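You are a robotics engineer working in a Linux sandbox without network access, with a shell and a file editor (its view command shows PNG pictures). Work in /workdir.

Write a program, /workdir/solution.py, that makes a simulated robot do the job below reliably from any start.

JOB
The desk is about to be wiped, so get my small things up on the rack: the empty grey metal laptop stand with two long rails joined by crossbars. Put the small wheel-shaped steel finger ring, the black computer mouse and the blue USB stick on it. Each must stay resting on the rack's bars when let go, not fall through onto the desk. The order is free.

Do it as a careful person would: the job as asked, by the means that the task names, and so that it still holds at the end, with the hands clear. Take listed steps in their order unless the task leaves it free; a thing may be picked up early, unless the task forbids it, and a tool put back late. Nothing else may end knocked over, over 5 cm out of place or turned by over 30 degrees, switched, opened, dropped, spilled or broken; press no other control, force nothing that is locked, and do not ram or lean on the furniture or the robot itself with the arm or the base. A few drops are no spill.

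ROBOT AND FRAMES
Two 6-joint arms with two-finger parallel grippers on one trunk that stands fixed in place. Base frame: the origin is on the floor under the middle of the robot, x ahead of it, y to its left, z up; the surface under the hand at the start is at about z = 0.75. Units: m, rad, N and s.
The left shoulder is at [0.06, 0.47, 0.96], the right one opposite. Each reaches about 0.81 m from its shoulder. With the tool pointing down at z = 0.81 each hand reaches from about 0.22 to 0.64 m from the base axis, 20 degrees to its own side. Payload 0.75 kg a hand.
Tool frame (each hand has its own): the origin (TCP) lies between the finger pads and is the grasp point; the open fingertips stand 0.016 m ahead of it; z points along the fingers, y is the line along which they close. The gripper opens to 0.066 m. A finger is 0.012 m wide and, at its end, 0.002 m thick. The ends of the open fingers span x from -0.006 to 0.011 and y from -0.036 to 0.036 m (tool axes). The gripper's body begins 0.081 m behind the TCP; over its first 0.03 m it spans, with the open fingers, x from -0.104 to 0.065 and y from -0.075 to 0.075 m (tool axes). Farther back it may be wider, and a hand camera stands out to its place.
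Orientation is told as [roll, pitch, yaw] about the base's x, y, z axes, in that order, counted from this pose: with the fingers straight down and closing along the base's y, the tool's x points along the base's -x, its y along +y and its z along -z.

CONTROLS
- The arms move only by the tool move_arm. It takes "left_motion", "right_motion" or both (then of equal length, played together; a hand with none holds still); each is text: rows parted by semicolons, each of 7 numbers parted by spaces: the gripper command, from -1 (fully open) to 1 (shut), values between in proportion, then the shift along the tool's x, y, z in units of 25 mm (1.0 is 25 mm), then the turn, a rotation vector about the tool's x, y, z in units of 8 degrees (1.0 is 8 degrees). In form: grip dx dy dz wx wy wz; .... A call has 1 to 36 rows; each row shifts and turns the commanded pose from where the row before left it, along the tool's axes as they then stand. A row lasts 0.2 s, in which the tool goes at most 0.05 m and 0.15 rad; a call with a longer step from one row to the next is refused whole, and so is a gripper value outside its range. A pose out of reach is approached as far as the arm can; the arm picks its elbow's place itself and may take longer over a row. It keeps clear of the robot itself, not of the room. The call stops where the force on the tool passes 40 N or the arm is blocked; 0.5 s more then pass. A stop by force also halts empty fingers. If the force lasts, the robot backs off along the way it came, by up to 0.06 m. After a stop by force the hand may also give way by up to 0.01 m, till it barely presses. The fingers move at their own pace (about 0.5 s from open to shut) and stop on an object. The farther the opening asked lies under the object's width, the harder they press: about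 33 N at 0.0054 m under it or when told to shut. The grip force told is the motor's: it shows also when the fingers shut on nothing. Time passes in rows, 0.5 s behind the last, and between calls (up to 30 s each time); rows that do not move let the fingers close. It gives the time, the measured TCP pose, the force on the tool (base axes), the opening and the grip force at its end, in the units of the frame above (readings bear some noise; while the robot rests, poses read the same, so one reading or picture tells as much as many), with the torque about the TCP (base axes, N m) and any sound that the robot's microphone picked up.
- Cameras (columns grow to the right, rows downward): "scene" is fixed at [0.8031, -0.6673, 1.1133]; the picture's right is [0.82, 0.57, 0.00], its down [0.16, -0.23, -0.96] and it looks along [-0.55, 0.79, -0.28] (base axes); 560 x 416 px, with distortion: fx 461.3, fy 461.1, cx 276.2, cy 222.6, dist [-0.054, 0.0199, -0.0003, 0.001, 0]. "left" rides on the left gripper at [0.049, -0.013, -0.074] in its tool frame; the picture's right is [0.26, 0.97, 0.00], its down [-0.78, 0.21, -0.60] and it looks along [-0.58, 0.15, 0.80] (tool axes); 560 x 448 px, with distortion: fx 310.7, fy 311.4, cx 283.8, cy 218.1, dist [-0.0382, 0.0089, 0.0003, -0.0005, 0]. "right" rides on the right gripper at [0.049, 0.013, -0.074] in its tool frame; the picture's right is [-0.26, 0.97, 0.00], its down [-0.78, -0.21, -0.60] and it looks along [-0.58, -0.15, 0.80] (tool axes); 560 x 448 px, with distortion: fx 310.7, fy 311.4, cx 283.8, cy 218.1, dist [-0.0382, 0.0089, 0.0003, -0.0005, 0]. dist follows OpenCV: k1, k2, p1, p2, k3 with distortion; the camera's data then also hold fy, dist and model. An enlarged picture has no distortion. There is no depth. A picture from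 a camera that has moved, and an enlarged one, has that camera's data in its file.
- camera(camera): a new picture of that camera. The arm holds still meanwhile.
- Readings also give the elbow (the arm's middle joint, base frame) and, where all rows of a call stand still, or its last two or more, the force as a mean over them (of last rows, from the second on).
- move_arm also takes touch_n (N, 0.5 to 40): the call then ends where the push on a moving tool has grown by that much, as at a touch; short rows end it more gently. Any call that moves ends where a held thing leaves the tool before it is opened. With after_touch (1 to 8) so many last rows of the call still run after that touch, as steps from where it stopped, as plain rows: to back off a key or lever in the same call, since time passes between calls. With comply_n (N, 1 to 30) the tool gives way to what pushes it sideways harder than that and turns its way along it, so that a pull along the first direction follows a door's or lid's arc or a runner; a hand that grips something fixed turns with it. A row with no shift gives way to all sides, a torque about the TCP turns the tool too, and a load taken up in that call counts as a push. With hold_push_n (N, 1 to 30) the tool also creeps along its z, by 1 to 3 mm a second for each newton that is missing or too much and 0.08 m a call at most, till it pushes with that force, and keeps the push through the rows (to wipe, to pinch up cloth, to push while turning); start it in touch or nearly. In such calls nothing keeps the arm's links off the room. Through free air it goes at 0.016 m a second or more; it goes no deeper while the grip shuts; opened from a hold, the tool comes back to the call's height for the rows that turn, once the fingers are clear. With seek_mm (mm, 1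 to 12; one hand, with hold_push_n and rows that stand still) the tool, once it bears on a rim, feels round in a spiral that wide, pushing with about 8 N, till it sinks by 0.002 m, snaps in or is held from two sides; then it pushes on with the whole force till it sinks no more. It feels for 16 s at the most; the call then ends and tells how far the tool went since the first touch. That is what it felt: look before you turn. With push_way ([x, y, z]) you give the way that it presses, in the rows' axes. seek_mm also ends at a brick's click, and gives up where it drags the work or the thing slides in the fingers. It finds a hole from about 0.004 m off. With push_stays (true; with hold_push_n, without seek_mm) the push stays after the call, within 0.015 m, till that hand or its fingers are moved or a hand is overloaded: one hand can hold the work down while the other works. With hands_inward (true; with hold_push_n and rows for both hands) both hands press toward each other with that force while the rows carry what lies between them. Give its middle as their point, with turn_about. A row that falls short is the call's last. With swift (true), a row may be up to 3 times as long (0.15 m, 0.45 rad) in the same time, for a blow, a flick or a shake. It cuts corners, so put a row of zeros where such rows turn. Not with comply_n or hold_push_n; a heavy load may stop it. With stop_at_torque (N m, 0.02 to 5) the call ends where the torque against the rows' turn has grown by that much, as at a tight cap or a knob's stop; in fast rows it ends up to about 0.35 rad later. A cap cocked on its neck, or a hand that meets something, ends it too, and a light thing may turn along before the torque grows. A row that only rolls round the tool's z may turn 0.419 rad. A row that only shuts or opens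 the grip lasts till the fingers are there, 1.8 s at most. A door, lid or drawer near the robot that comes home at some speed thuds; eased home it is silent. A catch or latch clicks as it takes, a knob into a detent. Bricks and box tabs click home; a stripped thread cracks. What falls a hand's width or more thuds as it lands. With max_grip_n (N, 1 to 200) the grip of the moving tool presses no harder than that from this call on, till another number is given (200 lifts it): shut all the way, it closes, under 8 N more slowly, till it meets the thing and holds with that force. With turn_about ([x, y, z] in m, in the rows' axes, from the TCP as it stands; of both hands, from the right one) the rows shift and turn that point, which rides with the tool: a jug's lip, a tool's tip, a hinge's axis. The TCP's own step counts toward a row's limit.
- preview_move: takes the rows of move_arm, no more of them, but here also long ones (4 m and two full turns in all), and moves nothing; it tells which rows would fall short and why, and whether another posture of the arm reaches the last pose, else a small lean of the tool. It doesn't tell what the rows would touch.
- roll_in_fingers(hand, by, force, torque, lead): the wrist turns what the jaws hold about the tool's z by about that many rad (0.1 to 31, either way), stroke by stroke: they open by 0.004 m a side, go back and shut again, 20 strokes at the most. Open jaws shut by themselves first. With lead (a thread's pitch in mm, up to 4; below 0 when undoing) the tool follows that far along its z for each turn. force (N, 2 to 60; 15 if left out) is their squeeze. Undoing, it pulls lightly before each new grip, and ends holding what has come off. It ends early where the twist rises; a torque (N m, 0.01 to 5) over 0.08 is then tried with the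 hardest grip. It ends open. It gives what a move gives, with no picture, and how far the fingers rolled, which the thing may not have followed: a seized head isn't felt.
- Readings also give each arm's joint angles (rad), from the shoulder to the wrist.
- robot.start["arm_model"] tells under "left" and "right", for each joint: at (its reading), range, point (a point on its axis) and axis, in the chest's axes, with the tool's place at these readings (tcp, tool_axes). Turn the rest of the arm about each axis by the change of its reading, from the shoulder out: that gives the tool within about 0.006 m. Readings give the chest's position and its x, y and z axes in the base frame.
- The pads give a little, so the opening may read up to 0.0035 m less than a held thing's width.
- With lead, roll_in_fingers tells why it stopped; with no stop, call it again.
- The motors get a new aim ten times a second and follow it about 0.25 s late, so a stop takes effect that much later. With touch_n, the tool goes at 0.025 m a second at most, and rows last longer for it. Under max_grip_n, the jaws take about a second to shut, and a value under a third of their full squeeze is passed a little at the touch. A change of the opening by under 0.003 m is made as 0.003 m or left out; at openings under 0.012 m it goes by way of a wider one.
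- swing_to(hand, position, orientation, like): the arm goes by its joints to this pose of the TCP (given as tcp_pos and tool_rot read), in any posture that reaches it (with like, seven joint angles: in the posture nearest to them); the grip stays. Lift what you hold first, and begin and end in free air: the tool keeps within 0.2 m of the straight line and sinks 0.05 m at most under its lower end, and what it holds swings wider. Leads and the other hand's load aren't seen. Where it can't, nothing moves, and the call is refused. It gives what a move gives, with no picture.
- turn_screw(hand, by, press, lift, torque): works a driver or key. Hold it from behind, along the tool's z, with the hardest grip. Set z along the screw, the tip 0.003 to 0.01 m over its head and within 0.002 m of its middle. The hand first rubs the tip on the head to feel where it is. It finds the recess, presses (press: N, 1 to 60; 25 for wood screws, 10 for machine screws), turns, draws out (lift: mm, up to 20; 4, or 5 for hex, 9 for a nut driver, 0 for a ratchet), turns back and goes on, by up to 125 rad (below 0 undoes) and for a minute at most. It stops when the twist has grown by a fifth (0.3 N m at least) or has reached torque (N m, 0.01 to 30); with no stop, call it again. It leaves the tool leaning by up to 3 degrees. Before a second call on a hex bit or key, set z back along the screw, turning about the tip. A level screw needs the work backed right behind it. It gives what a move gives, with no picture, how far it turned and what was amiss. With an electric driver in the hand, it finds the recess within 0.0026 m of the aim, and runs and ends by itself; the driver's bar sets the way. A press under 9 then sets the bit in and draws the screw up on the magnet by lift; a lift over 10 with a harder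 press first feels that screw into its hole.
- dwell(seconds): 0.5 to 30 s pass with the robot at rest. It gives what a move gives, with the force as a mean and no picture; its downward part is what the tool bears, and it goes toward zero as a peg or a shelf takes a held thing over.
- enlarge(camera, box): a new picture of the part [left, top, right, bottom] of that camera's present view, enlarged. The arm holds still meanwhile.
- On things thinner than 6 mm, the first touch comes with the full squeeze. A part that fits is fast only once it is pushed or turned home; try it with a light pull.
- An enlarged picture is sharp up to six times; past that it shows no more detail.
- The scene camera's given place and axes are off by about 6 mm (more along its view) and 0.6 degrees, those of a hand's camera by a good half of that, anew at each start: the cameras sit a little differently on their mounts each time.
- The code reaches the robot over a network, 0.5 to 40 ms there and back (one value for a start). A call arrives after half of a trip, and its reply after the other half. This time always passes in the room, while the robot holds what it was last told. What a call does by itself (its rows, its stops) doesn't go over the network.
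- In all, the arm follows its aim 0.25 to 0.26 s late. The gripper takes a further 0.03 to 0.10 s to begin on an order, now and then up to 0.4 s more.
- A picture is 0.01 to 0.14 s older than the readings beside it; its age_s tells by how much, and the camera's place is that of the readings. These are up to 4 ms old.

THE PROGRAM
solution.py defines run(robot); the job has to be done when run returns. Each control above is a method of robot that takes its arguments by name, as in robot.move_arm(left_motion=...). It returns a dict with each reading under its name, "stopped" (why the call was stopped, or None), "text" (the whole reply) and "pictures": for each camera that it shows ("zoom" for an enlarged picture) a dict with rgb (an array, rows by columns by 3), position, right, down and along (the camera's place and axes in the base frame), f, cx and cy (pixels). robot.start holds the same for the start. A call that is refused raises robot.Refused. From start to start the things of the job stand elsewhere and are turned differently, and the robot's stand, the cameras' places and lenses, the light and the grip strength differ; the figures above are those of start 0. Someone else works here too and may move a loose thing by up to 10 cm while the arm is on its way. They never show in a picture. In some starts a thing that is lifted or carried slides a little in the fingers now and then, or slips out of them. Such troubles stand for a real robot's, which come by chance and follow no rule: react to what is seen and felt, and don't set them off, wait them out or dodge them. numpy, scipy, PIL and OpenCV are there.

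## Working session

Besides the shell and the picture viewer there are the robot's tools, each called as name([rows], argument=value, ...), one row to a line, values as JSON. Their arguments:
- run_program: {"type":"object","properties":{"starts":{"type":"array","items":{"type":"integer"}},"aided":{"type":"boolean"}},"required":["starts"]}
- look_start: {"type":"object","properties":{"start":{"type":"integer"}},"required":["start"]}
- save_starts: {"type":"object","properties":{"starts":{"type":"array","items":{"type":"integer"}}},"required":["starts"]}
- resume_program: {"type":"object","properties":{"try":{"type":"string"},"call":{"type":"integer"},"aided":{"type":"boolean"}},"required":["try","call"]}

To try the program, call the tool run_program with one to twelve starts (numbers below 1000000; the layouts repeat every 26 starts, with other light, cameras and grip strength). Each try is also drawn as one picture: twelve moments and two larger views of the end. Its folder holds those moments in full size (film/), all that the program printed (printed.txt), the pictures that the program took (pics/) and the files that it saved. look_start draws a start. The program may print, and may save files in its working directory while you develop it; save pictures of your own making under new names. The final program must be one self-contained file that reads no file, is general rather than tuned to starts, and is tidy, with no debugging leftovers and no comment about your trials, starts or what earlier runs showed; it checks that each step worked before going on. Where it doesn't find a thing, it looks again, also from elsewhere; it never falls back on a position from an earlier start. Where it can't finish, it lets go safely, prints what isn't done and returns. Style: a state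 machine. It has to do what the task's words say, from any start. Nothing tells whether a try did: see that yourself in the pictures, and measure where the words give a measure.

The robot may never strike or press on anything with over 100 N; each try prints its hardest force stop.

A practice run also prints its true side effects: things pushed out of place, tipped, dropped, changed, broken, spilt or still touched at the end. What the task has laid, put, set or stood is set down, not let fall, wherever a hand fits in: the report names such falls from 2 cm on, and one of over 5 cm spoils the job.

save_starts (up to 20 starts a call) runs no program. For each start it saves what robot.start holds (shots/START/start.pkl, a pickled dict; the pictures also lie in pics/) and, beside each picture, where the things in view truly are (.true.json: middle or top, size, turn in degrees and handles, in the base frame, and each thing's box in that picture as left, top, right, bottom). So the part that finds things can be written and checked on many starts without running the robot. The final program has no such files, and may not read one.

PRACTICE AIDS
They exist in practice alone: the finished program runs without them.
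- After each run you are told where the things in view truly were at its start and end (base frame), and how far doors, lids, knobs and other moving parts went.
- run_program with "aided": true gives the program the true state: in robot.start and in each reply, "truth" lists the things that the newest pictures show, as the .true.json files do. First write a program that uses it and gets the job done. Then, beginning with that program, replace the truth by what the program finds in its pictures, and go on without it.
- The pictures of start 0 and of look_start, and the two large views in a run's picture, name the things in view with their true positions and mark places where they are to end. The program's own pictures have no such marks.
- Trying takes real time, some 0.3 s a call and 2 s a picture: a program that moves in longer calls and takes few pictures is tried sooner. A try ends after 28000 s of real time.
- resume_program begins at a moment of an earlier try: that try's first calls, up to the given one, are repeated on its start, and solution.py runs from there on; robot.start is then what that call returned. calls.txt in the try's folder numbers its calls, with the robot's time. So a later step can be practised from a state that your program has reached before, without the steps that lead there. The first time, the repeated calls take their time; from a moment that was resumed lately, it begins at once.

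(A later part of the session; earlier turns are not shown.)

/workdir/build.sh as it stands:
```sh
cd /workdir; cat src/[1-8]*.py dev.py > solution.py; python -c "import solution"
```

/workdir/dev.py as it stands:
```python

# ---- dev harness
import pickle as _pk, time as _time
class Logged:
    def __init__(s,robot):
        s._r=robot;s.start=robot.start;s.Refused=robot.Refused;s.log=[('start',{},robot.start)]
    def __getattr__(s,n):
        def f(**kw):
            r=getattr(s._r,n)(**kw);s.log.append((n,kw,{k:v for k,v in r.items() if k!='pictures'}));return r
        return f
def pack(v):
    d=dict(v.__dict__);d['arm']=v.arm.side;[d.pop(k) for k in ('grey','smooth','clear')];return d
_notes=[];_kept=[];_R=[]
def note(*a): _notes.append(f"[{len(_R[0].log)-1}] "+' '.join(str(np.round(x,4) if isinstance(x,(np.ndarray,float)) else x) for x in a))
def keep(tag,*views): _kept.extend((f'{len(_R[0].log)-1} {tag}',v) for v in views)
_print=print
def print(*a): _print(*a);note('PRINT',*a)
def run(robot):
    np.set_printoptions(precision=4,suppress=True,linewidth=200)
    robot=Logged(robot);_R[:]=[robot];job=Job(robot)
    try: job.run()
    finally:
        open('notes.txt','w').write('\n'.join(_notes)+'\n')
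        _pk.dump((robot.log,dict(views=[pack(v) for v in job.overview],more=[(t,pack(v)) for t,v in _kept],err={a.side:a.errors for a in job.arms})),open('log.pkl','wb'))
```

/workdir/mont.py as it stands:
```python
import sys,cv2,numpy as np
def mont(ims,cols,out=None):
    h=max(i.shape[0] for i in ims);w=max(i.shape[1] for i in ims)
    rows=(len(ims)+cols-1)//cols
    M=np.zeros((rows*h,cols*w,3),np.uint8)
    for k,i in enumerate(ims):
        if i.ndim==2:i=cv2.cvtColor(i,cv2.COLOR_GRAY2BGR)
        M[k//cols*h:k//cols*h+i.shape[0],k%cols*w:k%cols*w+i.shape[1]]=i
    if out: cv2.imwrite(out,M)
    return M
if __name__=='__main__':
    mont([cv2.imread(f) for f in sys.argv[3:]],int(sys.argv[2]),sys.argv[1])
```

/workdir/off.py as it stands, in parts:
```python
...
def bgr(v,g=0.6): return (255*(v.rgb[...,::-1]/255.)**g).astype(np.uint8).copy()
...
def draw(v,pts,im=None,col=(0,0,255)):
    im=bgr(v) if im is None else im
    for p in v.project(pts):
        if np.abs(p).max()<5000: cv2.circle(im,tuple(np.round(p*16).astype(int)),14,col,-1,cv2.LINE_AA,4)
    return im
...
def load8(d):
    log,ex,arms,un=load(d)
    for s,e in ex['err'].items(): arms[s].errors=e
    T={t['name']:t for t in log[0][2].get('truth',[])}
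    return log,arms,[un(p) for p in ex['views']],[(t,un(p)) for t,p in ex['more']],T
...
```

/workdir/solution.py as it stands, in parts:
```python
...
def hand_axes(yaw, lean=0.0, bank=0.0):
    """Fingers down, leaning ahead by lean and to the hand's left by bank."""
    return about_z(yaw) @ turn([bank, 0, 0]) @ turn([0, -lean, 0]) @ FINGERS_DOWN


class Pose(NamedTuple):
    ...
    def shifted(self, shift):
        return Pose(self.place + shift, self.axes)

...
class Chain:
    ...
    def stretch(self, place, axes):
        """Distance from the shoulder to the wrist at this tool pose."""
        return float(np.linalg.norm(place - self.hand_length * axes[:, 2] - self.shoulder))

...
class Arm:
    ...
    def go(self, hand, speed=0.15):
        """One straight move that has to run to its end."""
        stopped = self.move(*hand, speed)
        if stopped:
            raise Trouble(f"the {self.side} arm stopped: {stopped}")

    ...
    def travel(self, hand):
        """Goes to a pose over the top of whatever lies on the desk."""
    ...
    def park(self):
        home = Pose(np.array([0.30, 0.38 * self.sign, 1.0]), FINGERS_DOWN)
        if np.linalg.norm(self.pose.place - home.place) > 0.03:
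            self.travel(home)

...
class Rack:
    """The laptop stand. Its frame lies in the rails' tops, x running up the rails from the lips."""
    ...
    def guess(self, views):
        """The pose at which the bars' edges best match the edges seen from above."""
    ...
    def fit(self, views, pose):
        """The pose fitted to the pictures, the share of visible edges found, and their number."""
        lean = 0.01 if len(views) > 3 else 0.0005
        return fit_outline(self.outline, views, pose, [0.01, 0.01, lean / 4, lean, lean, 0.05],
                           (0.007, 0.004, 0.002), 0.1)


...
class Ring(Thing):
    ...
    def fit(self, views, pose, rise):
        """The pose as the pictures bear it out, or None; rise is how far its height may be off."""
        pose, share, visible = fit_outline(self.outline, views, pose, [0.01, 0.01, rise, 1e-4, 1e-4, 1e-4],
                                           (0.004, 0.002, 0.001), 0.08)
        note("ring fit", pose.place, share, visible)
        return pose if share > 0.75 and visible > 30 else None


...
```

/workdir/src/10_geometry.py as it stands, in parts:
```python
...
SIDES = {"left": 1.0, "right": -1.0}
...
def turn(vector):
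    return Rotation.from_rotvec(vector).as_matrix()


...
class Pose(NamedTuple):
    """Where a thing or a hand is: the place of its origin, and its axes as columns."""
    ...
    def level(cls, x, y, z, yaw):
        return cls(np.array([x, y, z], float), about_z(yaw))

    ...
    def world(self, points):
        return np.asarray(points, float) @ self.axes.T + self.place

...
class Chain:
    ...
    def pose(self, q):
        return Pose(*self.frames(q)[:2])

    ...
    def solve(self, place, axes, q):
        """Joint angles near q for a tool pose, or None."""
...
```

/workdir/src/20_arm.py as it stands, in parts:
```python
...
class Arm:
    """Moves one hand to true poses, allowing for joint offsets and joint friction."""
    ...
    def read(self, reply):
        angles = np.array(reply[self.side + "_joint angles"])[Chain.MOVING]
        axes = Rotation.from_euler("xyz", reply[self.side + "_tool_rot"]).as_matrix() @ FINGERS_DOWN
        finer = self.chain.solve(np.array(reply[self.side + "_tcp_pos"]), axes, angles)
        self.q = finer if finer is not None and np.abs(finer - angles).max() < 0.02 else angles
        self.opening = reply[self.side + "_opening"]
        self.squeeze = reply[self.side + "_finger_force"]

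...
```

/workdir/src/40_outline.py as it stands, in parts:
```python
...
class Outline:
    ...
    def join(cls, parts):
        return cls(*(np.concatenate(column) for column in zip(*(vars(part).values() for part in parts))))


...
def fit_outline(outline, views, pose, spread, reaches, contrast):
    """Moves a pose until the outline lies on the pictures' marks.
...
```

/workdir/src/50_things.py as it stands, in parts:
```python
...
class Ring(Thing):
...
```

run_program(starts=[0,7], aided=true)

```text
start 0: the program ran to its end; ended at 269 s after 219 calls; force stops 0; side effects: none; picture: runs/009_start0/film.png
truly, at the start (base frame, m): steel finger ring middle [0.27, 0.282, 0.754], turned -94.0 degrees; laptop stand middle [0.364, 0.031, 0.766], turned -108.0 degrees; computer mouse middle [0.631, 0.199, 0.772], turned -73.0 degrees; usb stick middle [0.343, -0.22, 0.754], turned -154.0 degrees; grey felt coaster middle [0.48, -0.17, 0.752], turned -90.0 degrees; down-arrow key middle [0.56, 0.325, 0.778], slid to -0.0 (shut 0.0, open 0.004); back-arrow key middle [0.56, 0.344, 0.778], slid to -0.0 (shut 0.0, open 0.004); forward-arrow key middle [0.56, 0.303, 0.778], slid to -0.0 (shut 0.0, open 0.004); second control key middle [0.56, 0.363, 0.778], slid to -0.0 (shut 0.0, open 0.004); function key middle [0.56, 0.382, 0.778], slid to -0.0 (shut 0.0, open 0.004); up-arrow key middle [0.579, 0.325, 0.78], slid to -0.0 (shut 0.0, open 0.004); second alt key middle [0.56, 0.402, 0.778], slid to -0.0 (shut 0.0, open 0.004); second shift key middle [0.579, 0.352, 0.78], slid to -0.0 (shut 0.0, open 0.004); page-down key middle [0.579, 0.303, 0.78], slid to -0.0 (shut 0.0, open 0.004); slash key middle [0.579, 0.378, 0.78], slid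 to -0.0 (shut 0.0, open 0.004); full-stop key middle [0.579, 0.397, 0.78], slid to -0.0 (shut 0.0, open 0.004)
truly, at the end (base frame, m): steel finger ring middle [0.331, 0.119, 0.771], turned -112.0 degrees; laptop stand middle [0.364, 0.031, 0.766], turned -108.0 degrees; computer mouse middle [0.399, 0.017, 0.787], turned -108.0 degrees; usb stick middle [0.298, -0.022, 0.769], turned 162.0 degrees; wooden wrist rest middle [0.493, 0.45, 0.762], turned -90.0 degrees; down-arrow key middle [0.56, 0.325, 0.778], slid to -0.0 (shut 0.0, open 0.004); forward-arrow key middle [0.56, 0.303, 0.778], slid to -0.0 (shut 0.0, open 0.004); space bar middle [0.56, 0.471, 0.778], slid to -0.0 (shut 0.0, open 0.004); slash key middle [0.579, 0.378, 0.78], slid to -0.0 (shut 0.0, open 0.004); second shift key middle [0.579, 0.352, 0.78], slid to -0.0 (shut 0.0, open 0.004); up-arrow key middle [0.579, 0.325, 0.78], slid to -0.0 (shut 0.0, open 0.004); m key middle [0.579, 0.435, 0.78], slid to -0.0 (shut 0.0, open 0.004); page-down key middle [0.579, 0.303, 0.78], slid to -0.0 (shut 0.0, open 0.004); n key middle [0.579, 0.454, 0.78], slid to -0.0 (shut 0.0, open 0.004); b key middle [0.579, 0.473, 0.78], slid to -0.0 (shut 0.0, open 0.004); enter key middle [0.598, 0.337, 0.781], slid to -0.0 (shut 0.0, open 0.004)
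truly, parts that move: down-arrow key slides from 0 (shut) to 4 (open) mm: -0 at the start, -0 to -0 on the way, -0 at the end; back-arrow key slides from 0 (shut) to 4 (open) mm: -0 at the start, -0 to -0 on the way, -0 at the end; forward-arrow key slides from 0 (shut) to 4 (open) mm: -0 at the start, -0 to -0 on the way, -0 at the end; second control key slides from 0 (shut) to 4 (open) mm: -0 at the start, -0 to -0 on the way, -0 at the end; function key slides from 0 (shut) to 4 (open) mm: -0 at the start, -0 to -0 on the way, -0 at the end; up-arrow key slides from 0 (shut) to 4 (open) mm: -0 at the start, -0 to -0 on the way, -0 at the end; second alt key slides from 0 (shut) to 4 (open) mm: -0 at the start, -0 to -0 on the way, -0 at the end; second shift key slides from 0 (shut) to 4 (open) mm: -0 at the start, -0 to -0 on the way, -0 at the end
The mouse is on the rack.
The USB stick is on the rack.
The ring is on the rack.

start 7: the program ran to its end; ended at 311 s after 242 calls; force stops 0; side effects: none; picture: runs/009_start7/film.png
truly, at the start (base frame, m): steel finger ring middle [0.293, 0.17, 0.754], turned 132.0 degrees; laptop stand middle [0.431, -0.02, 0.766], turned -90.0 degrees; computer mouse middle [0.681, 0.149, 0.772], turned -73.0 degrees; usb stick middle [0.401, -0.293, 0.754], turned -89.0 degrees; forward-arrow key middle [0.61, 0.253, 0.778], slid to -0.0 (shut 0.0, open 0.004); down-arrow key middle [0.61, 0.275, 0.778], slid to -0.0 (shut 0.0, open 0.004); back-arrow key middle [0.61, 0.294, 0.778], slid to -0.0 (shut 0.0, open 0.004); page-down key middle [0.629, 0.253, 0.78], slid to -0.0 (shut 0.0, open 0.004); second control key middle [0.61, 0.313, 0.778], slid to -0.0 (shut 0.0, open 0.004); up-arrow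 key middle [0.629, 0.275, 0.78], slid to -0.0 (shut 0.0, open 0.004); earbud case lid middle [0.598, 0.026, 0.774], turned to -0.0 degrees (shut 0.0, open 105.0); function key middle [0.61, 0.332, 0.778], slid to -0.0 (shut 0.0, open 0.004); second shift key middle [0.629, 0.302, 0.78], slid to -0.0 (shut 0.0, open 0.004); page-up key middle [0.648, 0.253, 0.781], slid to -0.0 (shut 0.0, open 0.004); earbud case middle [0.598, 0.026, 0.761], turned -85.0 degrees; wooden wrist rest middle [0.543, 0.4, 0.762], turned -90.0 degrees
truly, at the end (base frame, m): steel finger ring middle [0.37, 0.054, 0.768], turned 132.0 degrees; laptop stand middle [0.431, -0.019, 0.766], turned -90.0 degrees; computer mouse middle [0.466, -0.021, 0.787], turned -94.0 degrees; usb stick middle [0.384, -0.093, 0.77], turned -1.0 degrees; wooden wrist rest middle [0.543, 0.4, 0.762], turned -90.0 degrees; phone charging plug middle [0.463, 0.591, 0.753], turned -98.0 degrees; grey felt coaster middle [0.53, -0.22, 0.752], turned -90.0 degrees; space bar middle [0.61, 0.421, 0.778], slid to -0.0 (shut 0.0, open 0.004); down-arrow key middle [0.61, 0.275, 0.778], slid to -0.0 (shut 0.0, open 0.004); m key middle [0.629, 0.385, 0.78], slid to -0.0 (shut 0.0, open 0.004); n key middle [0.629, 0.404, 0.78], slid to -0.0 (shut 0.0, open 0.004); b key middle [0.629, 0.423, 0.78], slid to -0.0 (shut 0.0, open 0.004); forward-arrow key middle [0.61, 0.253, 0.778], slid to -0.0 (shut 0.0, open 0.004); v key middle [0.629, 0.442, 0.78], slid to -0.0 (shut 0.0, open 0.004); second shift key middle [0.629, 0.302, 0.78], slid to -0.0 (shut 0.0, open 0.004); c key middle [0.629, 0.461, 0.78], slid to -0.0 (shut 0.0, open 0.004)
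truly, parts that move: forward-arrow key slides from 0 (shut) to 4 (open) mm: -0 at the start, -0 to -0 on the way, -0 at the end; down-arrow key slides from 0 (shut) to 4 (open) mm: -0 at the start, -0 to -0 on the way, -0 at the end; back-arrow key slides from 0 (shut) to 4 (open) mm: -0 at the start, -0 to -0 on the way, -0 at the end; page-down key slides from 0 (shut) to 4 (open) mm: -0 at the start, -0 to -0 on the way, -0 at the end; second control key slides from 0 (shut) to 4 (open) mm: -0 at the start, -0 to -0 on the way, -0 at the end; up-arrow key slides from 0 (shut) to 4 (open) mm: -0 at the start, -0 to -0 on the way, -0 at the end; earbud case lid turns from 0 (shut) to 105 (open) degrees: -0 at the start, -0 to -0 on the way, -0 at the end; function key slides from 0 (shut) to 4 (open) mm: -0 at the start, -0 to -0 on the way, -0 at the end
grasp: the fingers did not get down around the mouse
The mouse is on the rack.
The USB stick is on the rack.
The ring is on the rack.
```

```bash
cd /workdir; cat runs/009_start0/notes.txt; echo; grep -v -e '^\[[0-9]*\] --' runs/009_start7/notes.txt | head -60
```

```text
[0] -- SURVEY
[65] [2288, 3450]
[65] rack [0.3599 0.033  0.7669] -17.6746 0.9295 1999
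[65] -- CHOOSE
[65] -- FIND
[74] mouse fit [0.6264 0.2057 0.7526] [17.6631  0.3037] 0.9286 168
[74] plan mouse left 1.3 goal [ 0.037   0.     -0.0024] 0 pick rpy [ -5. -15.  19.]
[74] -- APPROACH
[79] mouse fit [0.6261 0.2056 0.7526] [17.6687  0.3035] 0.8442 77
[80]    settle [-0.7561 -0.3435  0.4098]
[83] mouse fit [0.6257 0.2056 0.7526] [17.8192  0.3033] 0.8571 77
[83] -- GRASP
[85]    settle [2.2153 0.322  0.6371]
[86]    settle [ 1.0014 -0.4341  0.6297]
[87]    settle [-0.1072  0.0792  1.7537]
[89] closed 0.0597 18.4 [-0.3801 -0.3765  2.5462]
[91] -- CARRY
[97] carried 0.0597 18.8
[97] -- SET_DOWN
[98]    settle [ 0.0894  1.4031 -0.0188]
[99]    settle [ 1.1873 -0.2322  3.1988]
[100]    settle [ 1.7299 -1.8394  3.0347]
[104] -- VERIFY
[114] mouse fit [0.3978 0.0186 0.7683] [-17.7452   3.6289] 0.9639 194
[114] on rack [40.5612 -2.2043 -0.4616] [-0.0598  0.7622] (0.023141198401312613, False)
[114] -- CHOOSE
[114] -- FIND
[124] stick fit [ 0.3484 -0.2153  0.7552] 0.0839
[124] plan USB stick right 0.4 goal [-0.045  -0.0724  0.    ] 180 pick rpy [  0. -10.  26.]
[124] -- APPROACH
[129] stick fit [ 0.3488 -0.2155  0.7552] 0.0
[130]    settle [-0.3237  2.0327 -2.0067]
[131]    settle [-1.7654 -0.2323 -2.0291]
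[132]    settle [ 1.9301 -1.5594 -0.0957]
[133]    settle [-0.8862  0.1774  0.0857]
[136] stick fit [ 0.3486 -0.2154  0.7552] 0.0
[136] -- GRASP
[138]    settle [ 0.9479 -0.2612 -0.2747]
[139]    settle [-0.2325  0.7604  0.102 ]
[141] closed 0.0171 12.8 [1.0577 1.4876 0.2096]
[143] -- CARRY
[149] carried 0.0171 12.3
[149] -- SET_DOWN
[150]    settle [-0.1329  1.3067  1.1517]
[151]    settle [ 0.1322 -1.8779 -1.1572]
[152]    settle [0.1635 0.93   1.1228]
[153]    settle [0.353  1.1427 0.93  ]
[157] -- VERIFY
[166] stick fit [ 0.3016 -0.0236  0.7706] 0.0829
[166] on rack [-45.8248 -71.7087   2.4377] [-179.3747    2.8675] (0.007994947997010528, True)
[166] -- CHOOSE
[166] -- FIND
[176] ring fit [0.2634 0.2833 0.7497] 1.0 96
[176] plan ring left 0.3 goal [-0.06    0.0724  0.    ] 0 pick rpy [-0. 10. -0.]
[176] -- APPROACH
[182] ring fit [0.2632 0.2831 0.7497] 1.0 48
[183]    settle [ 1.1502 -0.6136  1.1274]
[184]    settle [-0.2462 -0.4102  0.0357]
[187] ring fit [0.263  0.283  0.7497] 1.0 48
[187] -- GRASP
[189]    settle [ 1.1491  0.1884 -1.4906]
[190]    settle [-0.9805  1.3962 -0.5926]
[191]    settle [-0.1657  0.107   0.7444]
[193] closed 0.0212 12.4 [-0.4453 -1.0899  1.2159]
[195] -- CARRY
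[201] carried 0.0212 12.5
[201] -- SET_DOWN
[202]    settle [-0.9712  0.4856  1.3949]
[203]    settle [ 0.1309  1.2293 -0.5187]
[204]    settle [ 1.3849 -2.8306  1.5825]
[205]    settle [ 1.3123  0.2353 -0.0456]
[209] -- VERIFY
[218] ring fit [0.3266 0.1208 0.7633] 0.6042 96
[218] -- CHOOSE
[218] -- FINISH
[219] PRINT The mouse is on the rack.
[219] PRINT The USB stick is on the rack.
[219] PRINT The ring is on the rack.

[65] [2642, 2543]
[65] rack [ 0.4348 -0.0166  0.7665] 0.1222 0.8347 2269
[74] mouse fit [0.6868 0.154  0.7527] [17.0707  0.0287] 0.8988 168
[74] plan mouse left 7.2 goal [ 0.037   0.     -0.0024] 0 pick rpy [-12. -34.  24.]
[79] mouse fit [0.6859 0.1543 0.7527] [17.2773  0.0287] 0.8961 77
[80]    settle [1.6327 1.6004 0.8641]
[81]    settle [-0.2266 -1.0792 -0.3551]
[82]    settle [-0.1897 -0.9027 -1.0799]
[83]    settle [ 0.8579  0.8396 -1.2344]
[86] mouse fit [0.686  0.154  0.7527] [17.1143  0.0287] 0.8246 57
[88]    settle [ 2.3899 -0.6964  4.1379]
[89]    settle [-0.8522  1.4528 -2.1789]
[90]    settle [-0.2447 -1.2104  2.8177]
[90] PRINT grasp: the fingers did not get down around the mouse
[101] mouse fit [0.6873 0.1537 0.7526] [17.1546  0.0945] 0.9226 168
[101] plan mouse left 7.4 goal [ 0.037   0.     -0.0024] 0 pick rpy [-12. -34.  24.]
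[106] mouse fit [0.6864 0.1538 0.7526] [17.4116  0.0943] 0.8961 77
[107]    settle [ 0.5198 -0.2769  0.6748]
[110] mouse fit [0.6864 0.1537 0.7526] [16.6826  0.0943] 0.8246 57
[112]    settle [-0.3097 -0.4946 -0.9483]
[113]    settle [-1.9456 -0.0036 -0.5611]
[114]    settle [-1.579   0.2981 -1.035 ]
[116] closed 0.0601 15.7 [-0.7504 -0.3626 -0.6889]
[124] carried 0.0598 15.1
[125]    settle [-0.5831 -0.5273  1.282 ]
[126]    settle [ 1.553   1.7401 -1.0273]
[127]    settle [ 0.0922 -1.1579  1.437 ]
[128]    settle [ 0.1946 -1.9111  1.2212]
[143] mouse fit [ 0.474  -0.0179  0.7676] [-3.9779  4.2647] 0.8866 194
[143] on rack [39.1919 -1.4187 -1.5297] [-4.0907  0.5709] (0.023084742161338618, False)
[152] stick fit [ 0.4066 -0.2827  0.7548] 0.0823
[152] plan USB stick right 1.1 goal [-0.045  -0.0724  0.    ] 0 pick rpy [ -0.  -5. -89.]
[157] stick fit [ 0.4061 -0.2841  0.7548] 0.0
[158]    settle [-0.6808  0.8027 -1.1952]
[159]    settle [-0.4936 -1.1351 -0.1959]
[160]    settle [-0.0082  0.4846 -0.1243]
[163] stick fit [ 0.4062 -0.2841  0.7548] 0.0
[165]    settle [1.2515 1.0932 0.2417]
[166]    settle [ 0.2296  0.0572 -0.6824]
[168] closed 0.0172 13.1 [-0.7343  0.0678 -0.4212]
[176] carried 0.0172 12.9
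[177]    settle [-0.1178 -0.9674  1.0002]
[178]    settle [1.5986 0.4081 0.5166]
[179]    settle [-0.0218 -2.0384 -0.4035]
[192] stick fit [ 0.3832 -0.0893  0.769 ] 0.0824
[192] on rack [-44.3188 -72.754    0.5652] [-1.2149  3.8402] (0.007994947997010528, True)
[202] ring fit [0.298  0.1736 0.7491] 1.0 96
[202] plan ring left 0.0 goal [-0.06    0.0724  0.    ] 0 pick rpy [-0.  0.  0.]
[207] ring fit [0.2981 0.1738 0.7491] 1.0 48
[208]    settle [ 1.21   -1.9115  0.6437]
[209]    settle [-0.0024 -0.2764 -0.9202]
[212] ring fit [0.2981 0.1737 0.7491] 1.0 48
[214]    settle [ 0.3261  0.3248 -0.2884]
[216] closed 0.0211 13.0 [ 1.1033 -0.508  -0.4731]
[224] carried 0.0211 12.9
[225]    settle [ 0.3829 -1.9508 -1.0278]
[226]    settle [2.5652 0.816  0.6196]
[227]    settle [-3.1374 -0.8657 -0.0827]
[228]    settle [0.8211 0.9065 0.1832]
[241] ring fit [0.3755 0.0576 0.763 ] 0.8438 96
```

View /workdir/runs/009_start7/film.png

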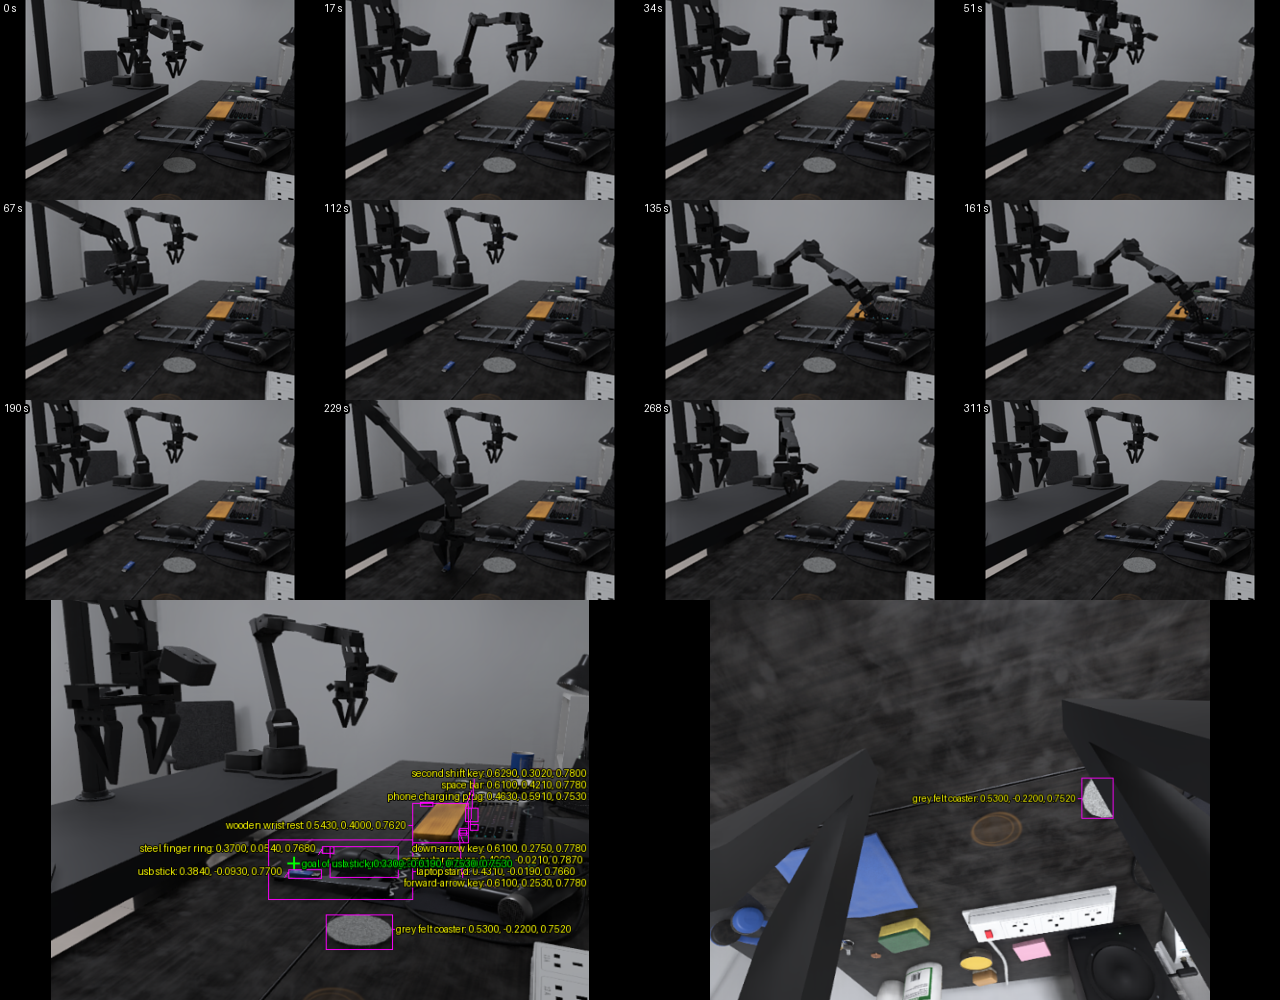

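```bash
cd /workdir; cat > pics.py <<'EOF'
from off import *
d=sys.argv[1];log,arms,views,more,T=load8(d)
lo,hi=(int(sys.argv[2]),int(sys.argv[3])) if len(sys.argv)>3 else (0,9999)
sc=float(sys.argv[4]) if len(sys.argv)>4 else 0.5
ims=[]
for t,v in more:
    if lo<=int(t.split()[0])<=hi:
        im=cv2.resize(bgr(v),(int(560*sc),int(448*sc)),interpolation=cv2.INTER_AREA);cv2.putText(im,t,(3,14),0,0.45,(0,255,255),1);ims.append(im)
mont(ims,min(len(ims),int(3.01/sc)),'v/a.png')
EOF
python pics.py 009_start0 79 219 0.375; ls runs/009_start0 runs/009_start0/film
```

```text
runs/009_start0:
calls.txt
film
film.png
log.pkl
notes.txt
pics
printed.txt
solution.py

runs/009_start0/film:
00_0s.png
01_20s.png
02_33s.png
03_51s.png
04_71s.png
05_109s.png
06_129s.png
07_147s.png
08_173s.png
09_207s.png
10_231s.png
11_269s.png
```

View /workdir/v/a.png

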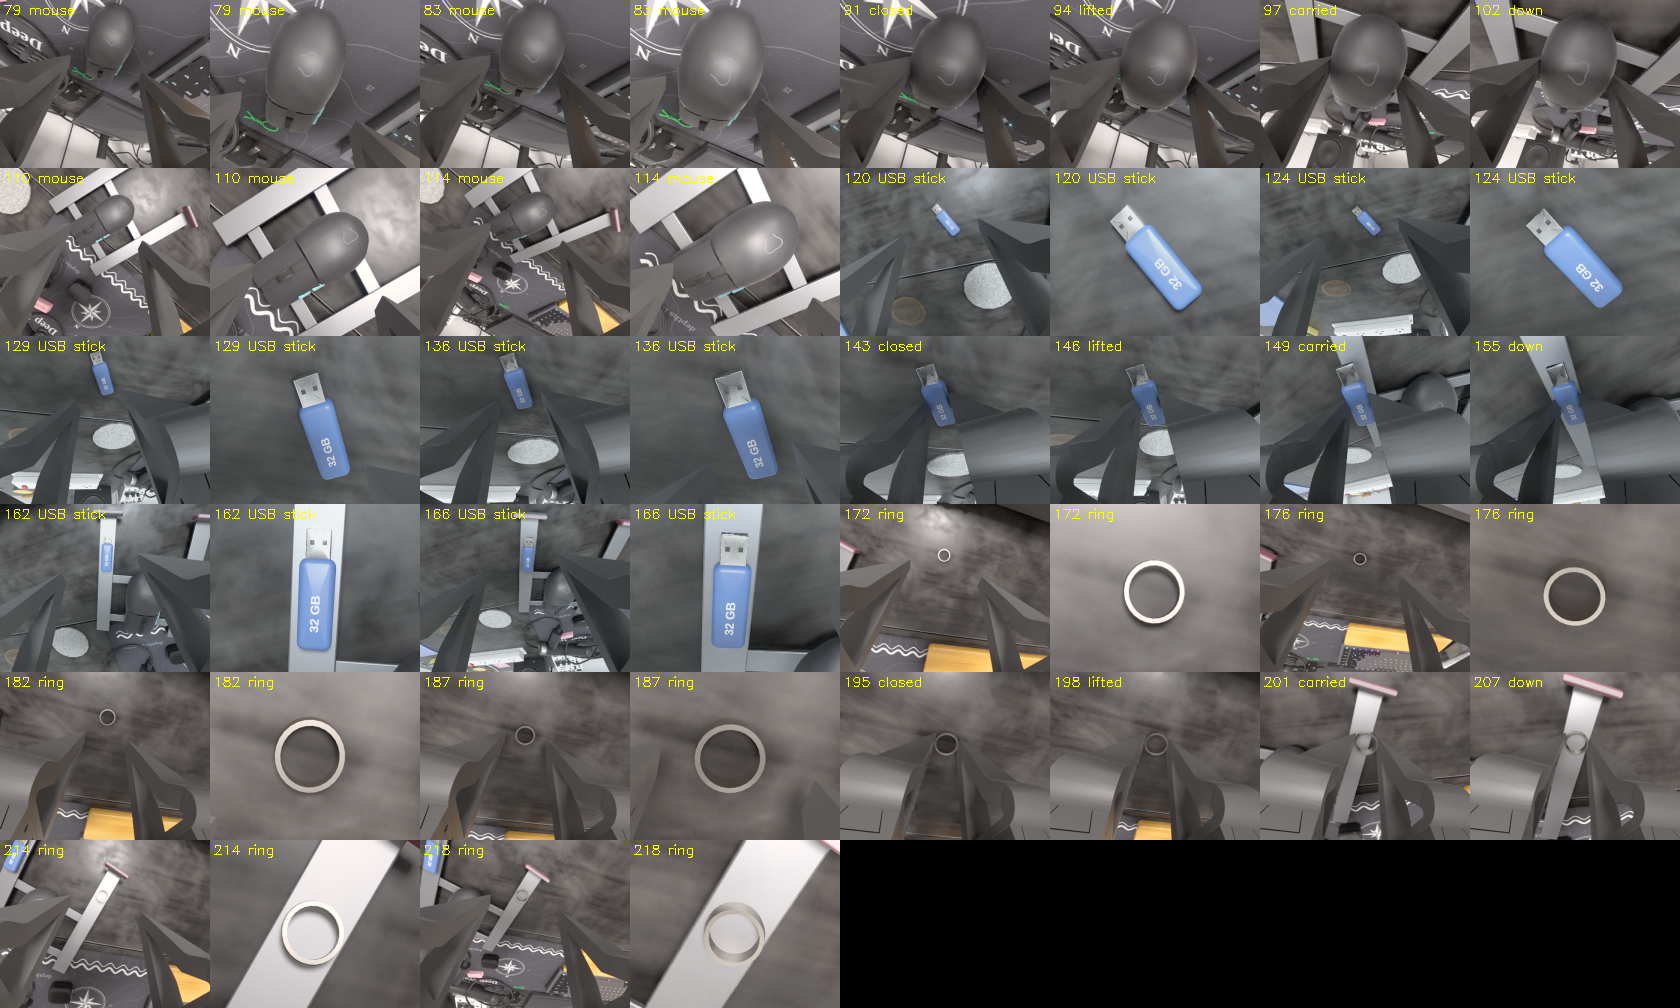

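```bash
cd /workdir; cat > jlog.py <<'EOF'
from off import *
def joint_log(d):
    log,arms,views,more,T=load8(d);out=[]
    st={s:Arm(types.SimpleNamespace(start=log[0][2]),s) for s in SIDES}
    for k,(n,kw,r) in enumerate(log):
        for s,a in st.items():
            if s+'_motion' in kw:
                at,rot=a.aim;q0=a.q.copy();aim0=a.chain.solve(at,rot,a.q);rows=kw[s+'_motion'].split(';');path=[aim0]
                for row in rows:
                    v=np.array(row.split(),float);at=at+rot@v[1:4]*0.025;rot=rot@turn(v[4:]*np.radians(8));path.append(a.chain.solve(at,rot,path[-1] if path[-1] is not None else a.q))
                a.aim=(at,rot);a.read(r)
                out.append(dict(k=k,side=s,q0=q0,q=a.q.copy(),aim0=aim0,aim=path[-1],path=path,n=len(rows),arm=a,r=r))
                if r['stopped']:a.aim=a.chain.pose(a.q)
            elif n=='dwell':
                q0=a.q.copy();a.read(r)
                if np.abs(a.q-q0).max()>0.0008: out.append(dict(k=k,side=s,q0=q0,q=a.q.copy(),aim0=None,aim=None,n=0,arm=a,r=r))
    return out
if __name__=='__main__':
    f=lambda x:' '.join(f'{v*1000:6.1f}' for v in x[:5])
    for e in joint_log(sys.argv[1]):
        if any(int(a)<=e['k']<=int(b) for a,b in zip(sys.argv[2::2],sys.argv[3::2])):
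            if e['aim'] is None: print(e['k'],'drift',f(e['q']-e['q0']));continue
            print(e['k'],f"{e['n']:2d}",'daim',f(e['aim']-e['aim0']),'| dq',f(e['q']-e['q0']),'| aim-q',f(e['aim']-e['q']))
EOF
python jlog.py 009_start7 77 90 222 229
cat > t.py <<'EOF'
from off import *
import off
for d,g in (('009_start0',[0.3266,0.1208,0.7633]),('009_start7',[0.3755,0.0576,0.763])):
    log,arms,views,more,T=load8(d);Z=[more[-3][1],more[-1][1]];R=Ring()
    for dz in (0,0.003):
      for c in (0.08,0.03):
        p,s,n=fit_outline(R.outline,Z,Pose.level(g[0],g[1],g[2]+dz,0),[.01,.01,.01,.1,.1,1e-4],(0.004,0.002,0.001,0.0006),c);print(p.place,p.tilt,s,n)
    ims=[draw(v,p.world(R.outline.points)) for v in Z]
    if d=='009_start0':I=ims
mont(I+ims,4,'v/a.png')
EOF
python t.py
```

```text
77 drift   -0.1   -0.4    2.7   -0.2   -2.9
77 drift   -0.3   -1.4    0.2   -0.7   -0.7
80  6 daim  -50.7  194.6 -307.5   72.1   75.5 | dq  -49.2  196.9 -301.7   73.6   70.6 | aim-q   -1.8    3.5    0.5   -5.1   -2.9
81  2 daim   10.5  -48.1   20.1  -13.5  -11.1 | dq    4.2   -3.6   12.3   -2.5  -11.6 | aim-q    4.4  -40.9    8.4  -16.1   -2.5
82  2 daim    0.3   48.4  -18.1   -5.0   16.5 | dq    3.2    7.1  -10.5  -12.5   11.4 | aim-q    1.4    0.4    0.7   -8.6    2.6
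83  2 daim   -9.0  -51.5   18.4   13.5  -10.9 | dq   -5.4    3.5  -10.1   16.0    7.4 | aim-q   -2.2  -54.6   29.2  -11.0  -15.7
84 drift    0.2   -4.1    5.1   -1.4   -5.4
87  4 daim    8.0   68.3    9.2  -22.9  -28.4 | dq    2.8   36.9  -14.3   -4.4   -3.6 | aim-q    2.9  -19.1   47.6  -28.1  -35.1
88  3 daim   -6.8    3.6    9.3  -19.9  -37.2 | dq   -2.0   -1.3   20.8  -24.6  -47.3 | aim-q   -1.9  -14.2   36.1  -23.4  -24.9
89  3 daim    7.2    4.9   -0.3   10.8   17.1 | dq    1.6    1.1   16.4   -9.1   -1.0 | aim-q    3.7  -10.5   19.4   -3.5   -6.9
90  2 daim   -0.4    3.7  -29.8   13.9   10.0 | dq    1.2   -1.5  -15.3   14.7   11.0 | aim-q    2.0   -5.3    4.8   -4.4   -7.9
222 10 daim   51.7  389.0 -657.1  -68.6  247.9 | dq   46.3  349.6 -642.4  -63.0  239.1 | aim-q    4.0   20.8  -23.4    0.1    9.5
223 drift    0.1    0.6   -1.4    0.0    0.9
223 drift    0.7   -1.6    0.7   -0.7   -0.8
225  4 daim   -0.7   46.8   -2.1   -1.3  -49.8 | dq    0.5   56.5  -17.3    0.2  -32.8 | aim-q    2.7   10.5   -6.8   -1.4   -8.4
226  2 daim   -7.2  -51.5   28.2   -1.5   -9.0 | dq   -5.5  -10.4   14.3   -3.6  -11.4 | aim-q    0.9  -30.6    7.1    0.7   -5.9
227  4 daim   10.2   60.5    3.8    7.3  -18.5 | dq   10.9   14.2   13.1   -1.6  -24.7 | aim-q    0.2   15.7   -2.3    9.5    0.3
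228  2 daim  -12.7    4.5  -22.3    2.9   14.2 | dq   -8.7    6.7  -14.5    2.2   14.5 | aim-q   -3.8   13.5  -10.1   10.2    0.0
229 drift   -1.0    0.4   -0.9    0.0    0.4
229 drift   -1.7   -1.1    0.5    1.8   -0.3
[0.3266 0.1206 0.7667] 0.037221676876724 0.875 96
[0.3267 0.1206 0.7666] 0.043425019309799306 0.9375 96
[0.3266 0.1206 0.7667] 0.03685849010130953 0.875 96
[0.3267 0.1206 0.7667] 0.043015106608850356 0.9375 96
[0.3753 0.0579 0.763 ] 0.044066553800464016 0.7916666666666666 96
[0.3753 0.0579 0.763 ] 0.04581789091628944 0.8125 96
[0.3753 0.0579 0.763 ] 0.043744540803541856 0.7916666666666666 96
[0.3753 0.0579 0.763 ] 0.0455727615890831 0.8125 96
```

View /workdir/v/a.png

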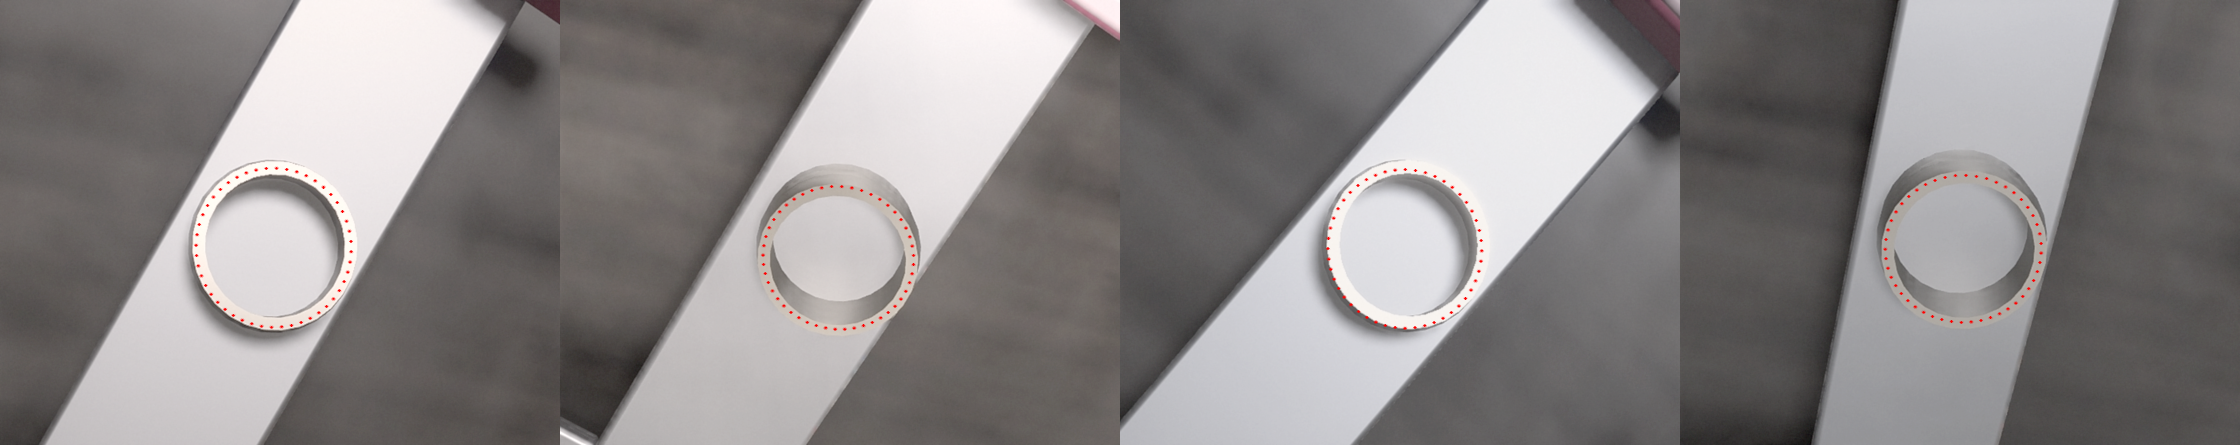

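```bash
cd /workdir; cat > t.py <<'EOF'
from off import *
for d in ('009_start0','009_start7'):
    log,arms,views,more,T=load8(d);r=Rack();p0,s,n=r.fit(views,r.guess(views));e=lambda p:Rotation.from_matrix(p.axes).as_euler('xyz')
    C=[[-.06,.0724,0],[-.045,-.0724,0],[.037,0,0]]
    print(d,p0.place,e(p0),s,p0.world(C)[:,2],T['laptop stand'])
    for rng in ((105,116),(160,168),(210,219)) if d[-1]=='0' else ((135,145),(185,193),(235,242)):
        V=[v for t,v in more if rng[0]<=int(t.split()[0])<=rng[1] and v.height==448]
        p,s,n=fit_outline(r.outline,V,p0,[.01,.01,.004,.03,.03,.05],(0.004,0.002,0.001),0.1);print('  ',len(V),p.place,e(p),round(s,2),n,p.world(C)[:,2])
EOF
python t.py
cat > exp2.py <<'EOF'
def run(robot):
    robot=Logged(robot);_R[:]=[robot];L=Arm(robot,'left');R=Arm(robot,'right');R.park()
    f=lambda x:' '.join(f'{v*1000:6.1f}' for v in x[:6])
    def show(tag,goal):
        for i in range(4):
            a=L.chain.solve(*L.aim,L.q);note(tag if i==0 else '      ','aim-q',f(a-L.q),'| err',f(L.pose.place-goal.place))
            L.read(robot.dwell(seconds=[0.5,0.5,2,0.5][i]))
    for nm,P in (('far',Pose(np.array([0.66,0.14,0.84]),hand_axes(0.3,0.55,-0.17))),('mid',Pose(np.array([0.39,0.03,0.84]),hand_axes(0,0.1)))):
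        L.travel(P.shifted(-0.06*P.axes[:,2]));note(nm,L.chain.stretch(*P),L.q)
        for tag,dv,sp in (('in    ',[0,0,0.025],.05),('down15',[0,0,0.01],.03),('down10',[0,0,0],.02),('y+2   ',[0,0.002,0],.02),('x-2   ',[-0.002,0.002,0],.02),('up2   ',[-0.002,0.002,0.002],.02)):
            g=P.shifted(np.array(dv));L.go(g,sp);show(tag,g)
    open('notes.txt','w').write('\n'.join(_notes)+'\n')
EOF
cat src/[1-8]*.py dev.py exp2.py > solution.py
```

```text
009_start0 [0.3599 0.033  0.7669] [ 0.015  -0.0477 -0.3085] 0.9294647323661831 [0.7651 0.7637 0.7687] {'name': 'laptop stand', 'centre': [0.364, 0.031, 0.766], 'size': [0.189, 0.217, 0.031], 'yaw': -108.0, 'tilt': 2, 'foot_top_z': [0.746, 0.785]}
   2 [0.3599 0.0328 0.768 ] [ 0.023  -0.0443 -0.3084] 0.79 448 [0.767  0.7643 0.7696]
   2 [0.3605 0.0322 0.7671] [ 0.0321 -0.0547 -0.3098] 0.81 303 [0.7661 0.7623 0.7691]
   2 [0.3596 0.0332 0.7682] [ 0.0137 -0.0513 -0.3105] 0.93 284 [0.7661 0.7649 0.7701]
009_start7 [ 0.4348 -0.0166  0.7665] [-0.0043 -0.0669  0.0021] 0.8347289554869987 [0.7622 0.7638 0.769 ] {'name': 'laptop stand', 'centre': [0.431, -0.02, 0.766], 'size': [0.189, 0.217, 0.031], 'yaw': -90.0, 'tilt': 2, 'foot_top_z': [0.747, 0.785]}
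   2 [ 0.4352 -0.0165  0.7664] [-0.0033 -0.0642  0.0007] 0.74 390 [0.7623 0.7637 0.7687]
   2 [ 0.4355 -0.0163  0.7658] [ 0.0017 -0.0716 -0.0038] 0.79 273 [0.7616 0.7625 0.7685]
   2 [ 0.4352 -0.0152  0.7667] [-0.0097 -0.0637 -0.0027] 0.8 254 [0.7622 0.7645 0.7691]
```

run_program(starts=[7], aided=true)

```text
start 7: the program crashed; ended at 5 s after 2 calls; force stops 0; side effects: none; picture: runs/010_start7/film.png
truly, at the start (base frame, m): steel finger ring middle [0.293, 0.17, 0.754], turned 132.0 degrees; laptop stand middle [0.431, -0.02, 0.766], turned -90.0 degrees; computer mouse middle [0.681, 0.149, 0.772], turned -73.0 degrees; usb stick middle [0.401, -0.293, 0.754], turned -89.0 degrees; forward-arrow key middle [0.61, 0.253, 0.778], slid to -0.0 (shut 0.0, open 0.004); down-arrow key middle [0.61, 0.275, 0.778], slid to -0.0 (shut 0.0, open 0.004); back-arrow key middle [0.61, 0.294, 0.778], slid to -0.0 (shut 0.0, open 0.004); page-down key middle [0.629, 0.253, 0.78], slid to -0.0 (shut 0.0, open 0.004); second control key middle [0.61, 0.313, 0.778], slid to -0.0 (shut 0.0, open 0.004); up-arrow key middle [0.629, 0.275, 0.78], slid to -0.0 (shut 0.0, open 0.004); earbud case lid middle [0.598, 0.026, 0.774], turned to -0.0 degrees (shut 0.0, open 105.0); function key middle [0.61, 0.332, 0.778], slid to -0.0 (shut 0.0, open 0.004); second shift key middle [0.629, 0.302, 0.78], slid to -0.0 (shut 0.0, open 0.004); page-up key middle [0.648, 0.253, 0.781], slid to -0.0 (shut 0.0, open 0.004); earbud case middle [0.598, 0.026, 0.761], turned -85.0 degrees; wooden wrist rest middle [0.543, 0.4, 0.762], turned -90.0 degrees
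truly, at the end (base frame, m): steel finger ring middle [0.293, 0.17, 0.754], turned 132.0 degrees; laptop stand middle [0.431, -0.02, 0.766], turned -90.0 degrees; computer mouse middle [0.681, 0.149, 0.772], turned -73.0 degrees; usb stick middle [0.401, -0.293, 0.754], turned -89.0 degrees; mouse wheel middle [0.71, 0.158, 0.775], turned to -0.0 degrees (shut 0.0, open 360.0); second mouse button middle [0.716, 0.145, 0.775], slid to -0.0 (shut 0.0, open 0.001); main mouse button middle [0.708, 0.172, 0.775], slid to -0.0 (shut 0.0, open 0.001); earbud case lid middle [0.598, 0.026, 0.774], turned to -0.0 degrees (shut 0.0, open 105.0); page-down key middle [0.629, 0.253, 0.78], slid to -0.0 (shut 0.0, open 0.004); page-up key middle [0.648, 0.253, 0.781], slid to -0.0 (shut 0.0, open 0.004); forward-arrow key middle [0.61, 0.253, 0.778], slid to -0.0 (shut 0.0, open 0.004); delete key middle [0.667, 0.253, 0.783], slid to -0.0 (shut 0.0, open 0.004); earbud case middle [0.598, 0.026, 0.761], turned -85.0 degrees; insert key middle [0.686, 0.253, 0.784], slid to -0.0 (shut 0.0, open 0.004); keyboard volume knob middle [0.708, 0.252, 0.783], turned to 135.0 degrees (shut 0.0, open 270.0); up-arrow key middle [0.629, 0.275, 0.78], slid to -0.0 (shut 0.0, open 0.004)
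truly, parts that move: forward-arrow key slides from 0 (shut) to 4 (open) mm: -0 at the start, -0 to -0 on the way, -0 at the end; down-arrow key slides from 0 (shut) to 4 (open) mm: -0 at the start, -0 to -0 on the way, -0 at the end; back-arrow key slides from 0 (shut) to 4 (open) mm: -0 at the start, -0 to -0 on the way, -0 at the end; page-down key slides from 0 (shut) to 4 (open) mm: -0 at the start, -0 to -0 on the way, -0 at the end; second control key slides from 0 (shut) to 4 (open) mm: -0 at the start, -0 to -0 on the way, -0 at the end; up-arrow key slides from 0 (shut) to 4 (open) mm: -0 at the start, -0 to -0 on the way, -0 at the end; earbud case lid turns from 0 (shut) to 105 (open) degrees: -0 at the start, -0 to -0 on the way, -0 at the end; function key slides from 0 (shut) to 4 (open) mm: -0 at the start, -0 to -0 on the way, -0 at the end
Traceback (most recent call last):
  File "solution.py", line 1339, in run
    g=P.shifted(np.array(dv));L.go(g,sp);show(tag,g)
                              ~~~~^^^^^^
  File "solution.py", line 369, in go
    stopped = self.move(*hand, speed)
  File "solution.py", line 358, in move
    for q in self.path_to(np.asarray(place, float), axes, speed):
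             ~~~~~~~~~~~~^^^^^^^^^^^^^^^^^^^^^^^^^^^^^^^^^^^^^^^
  File "solution.py", line 317, in path_to
    raise Trouble(f"the {self.side} hand cannot reach {np.round(place, 3)}")
<run_path>.Trouble: the left hand cannot reach [0.66  0.14  0.865]
```

```bash
cd /workdir; cat runs/010_start7/notes.txt; sh build.sh
```

```text
cat: runs/010_start7/notes.txt: No such file or directory
```

```bash
cd /workdir; sed -i 's/\[0.66,0.14,0.84\]/[0.655,0.15,0.81]/' exp2.py; sed -i 's/hand_axes(0.3,0.55,-0.17)/hand_axes(0.3,0.6,-0.17)/' exp2.py; sed -i 's/\[0.655,0.15,0.81\]/[0.665,0.17,0.825]/' exp2.py; python -c "
from off import *
log,arms,views,more,T=load8('009_start7');c=arms['left'].chain
for z in (0.825,0.85):print(c.stretch(np.array([0.665,0.17,z]),hand_axes(0.3,0.6,-0.17)))"; cat src/[1-8]*.py dev.py exp2.py > solution.py
```

```text
0.5779256660282606
0.5796558958324225
```

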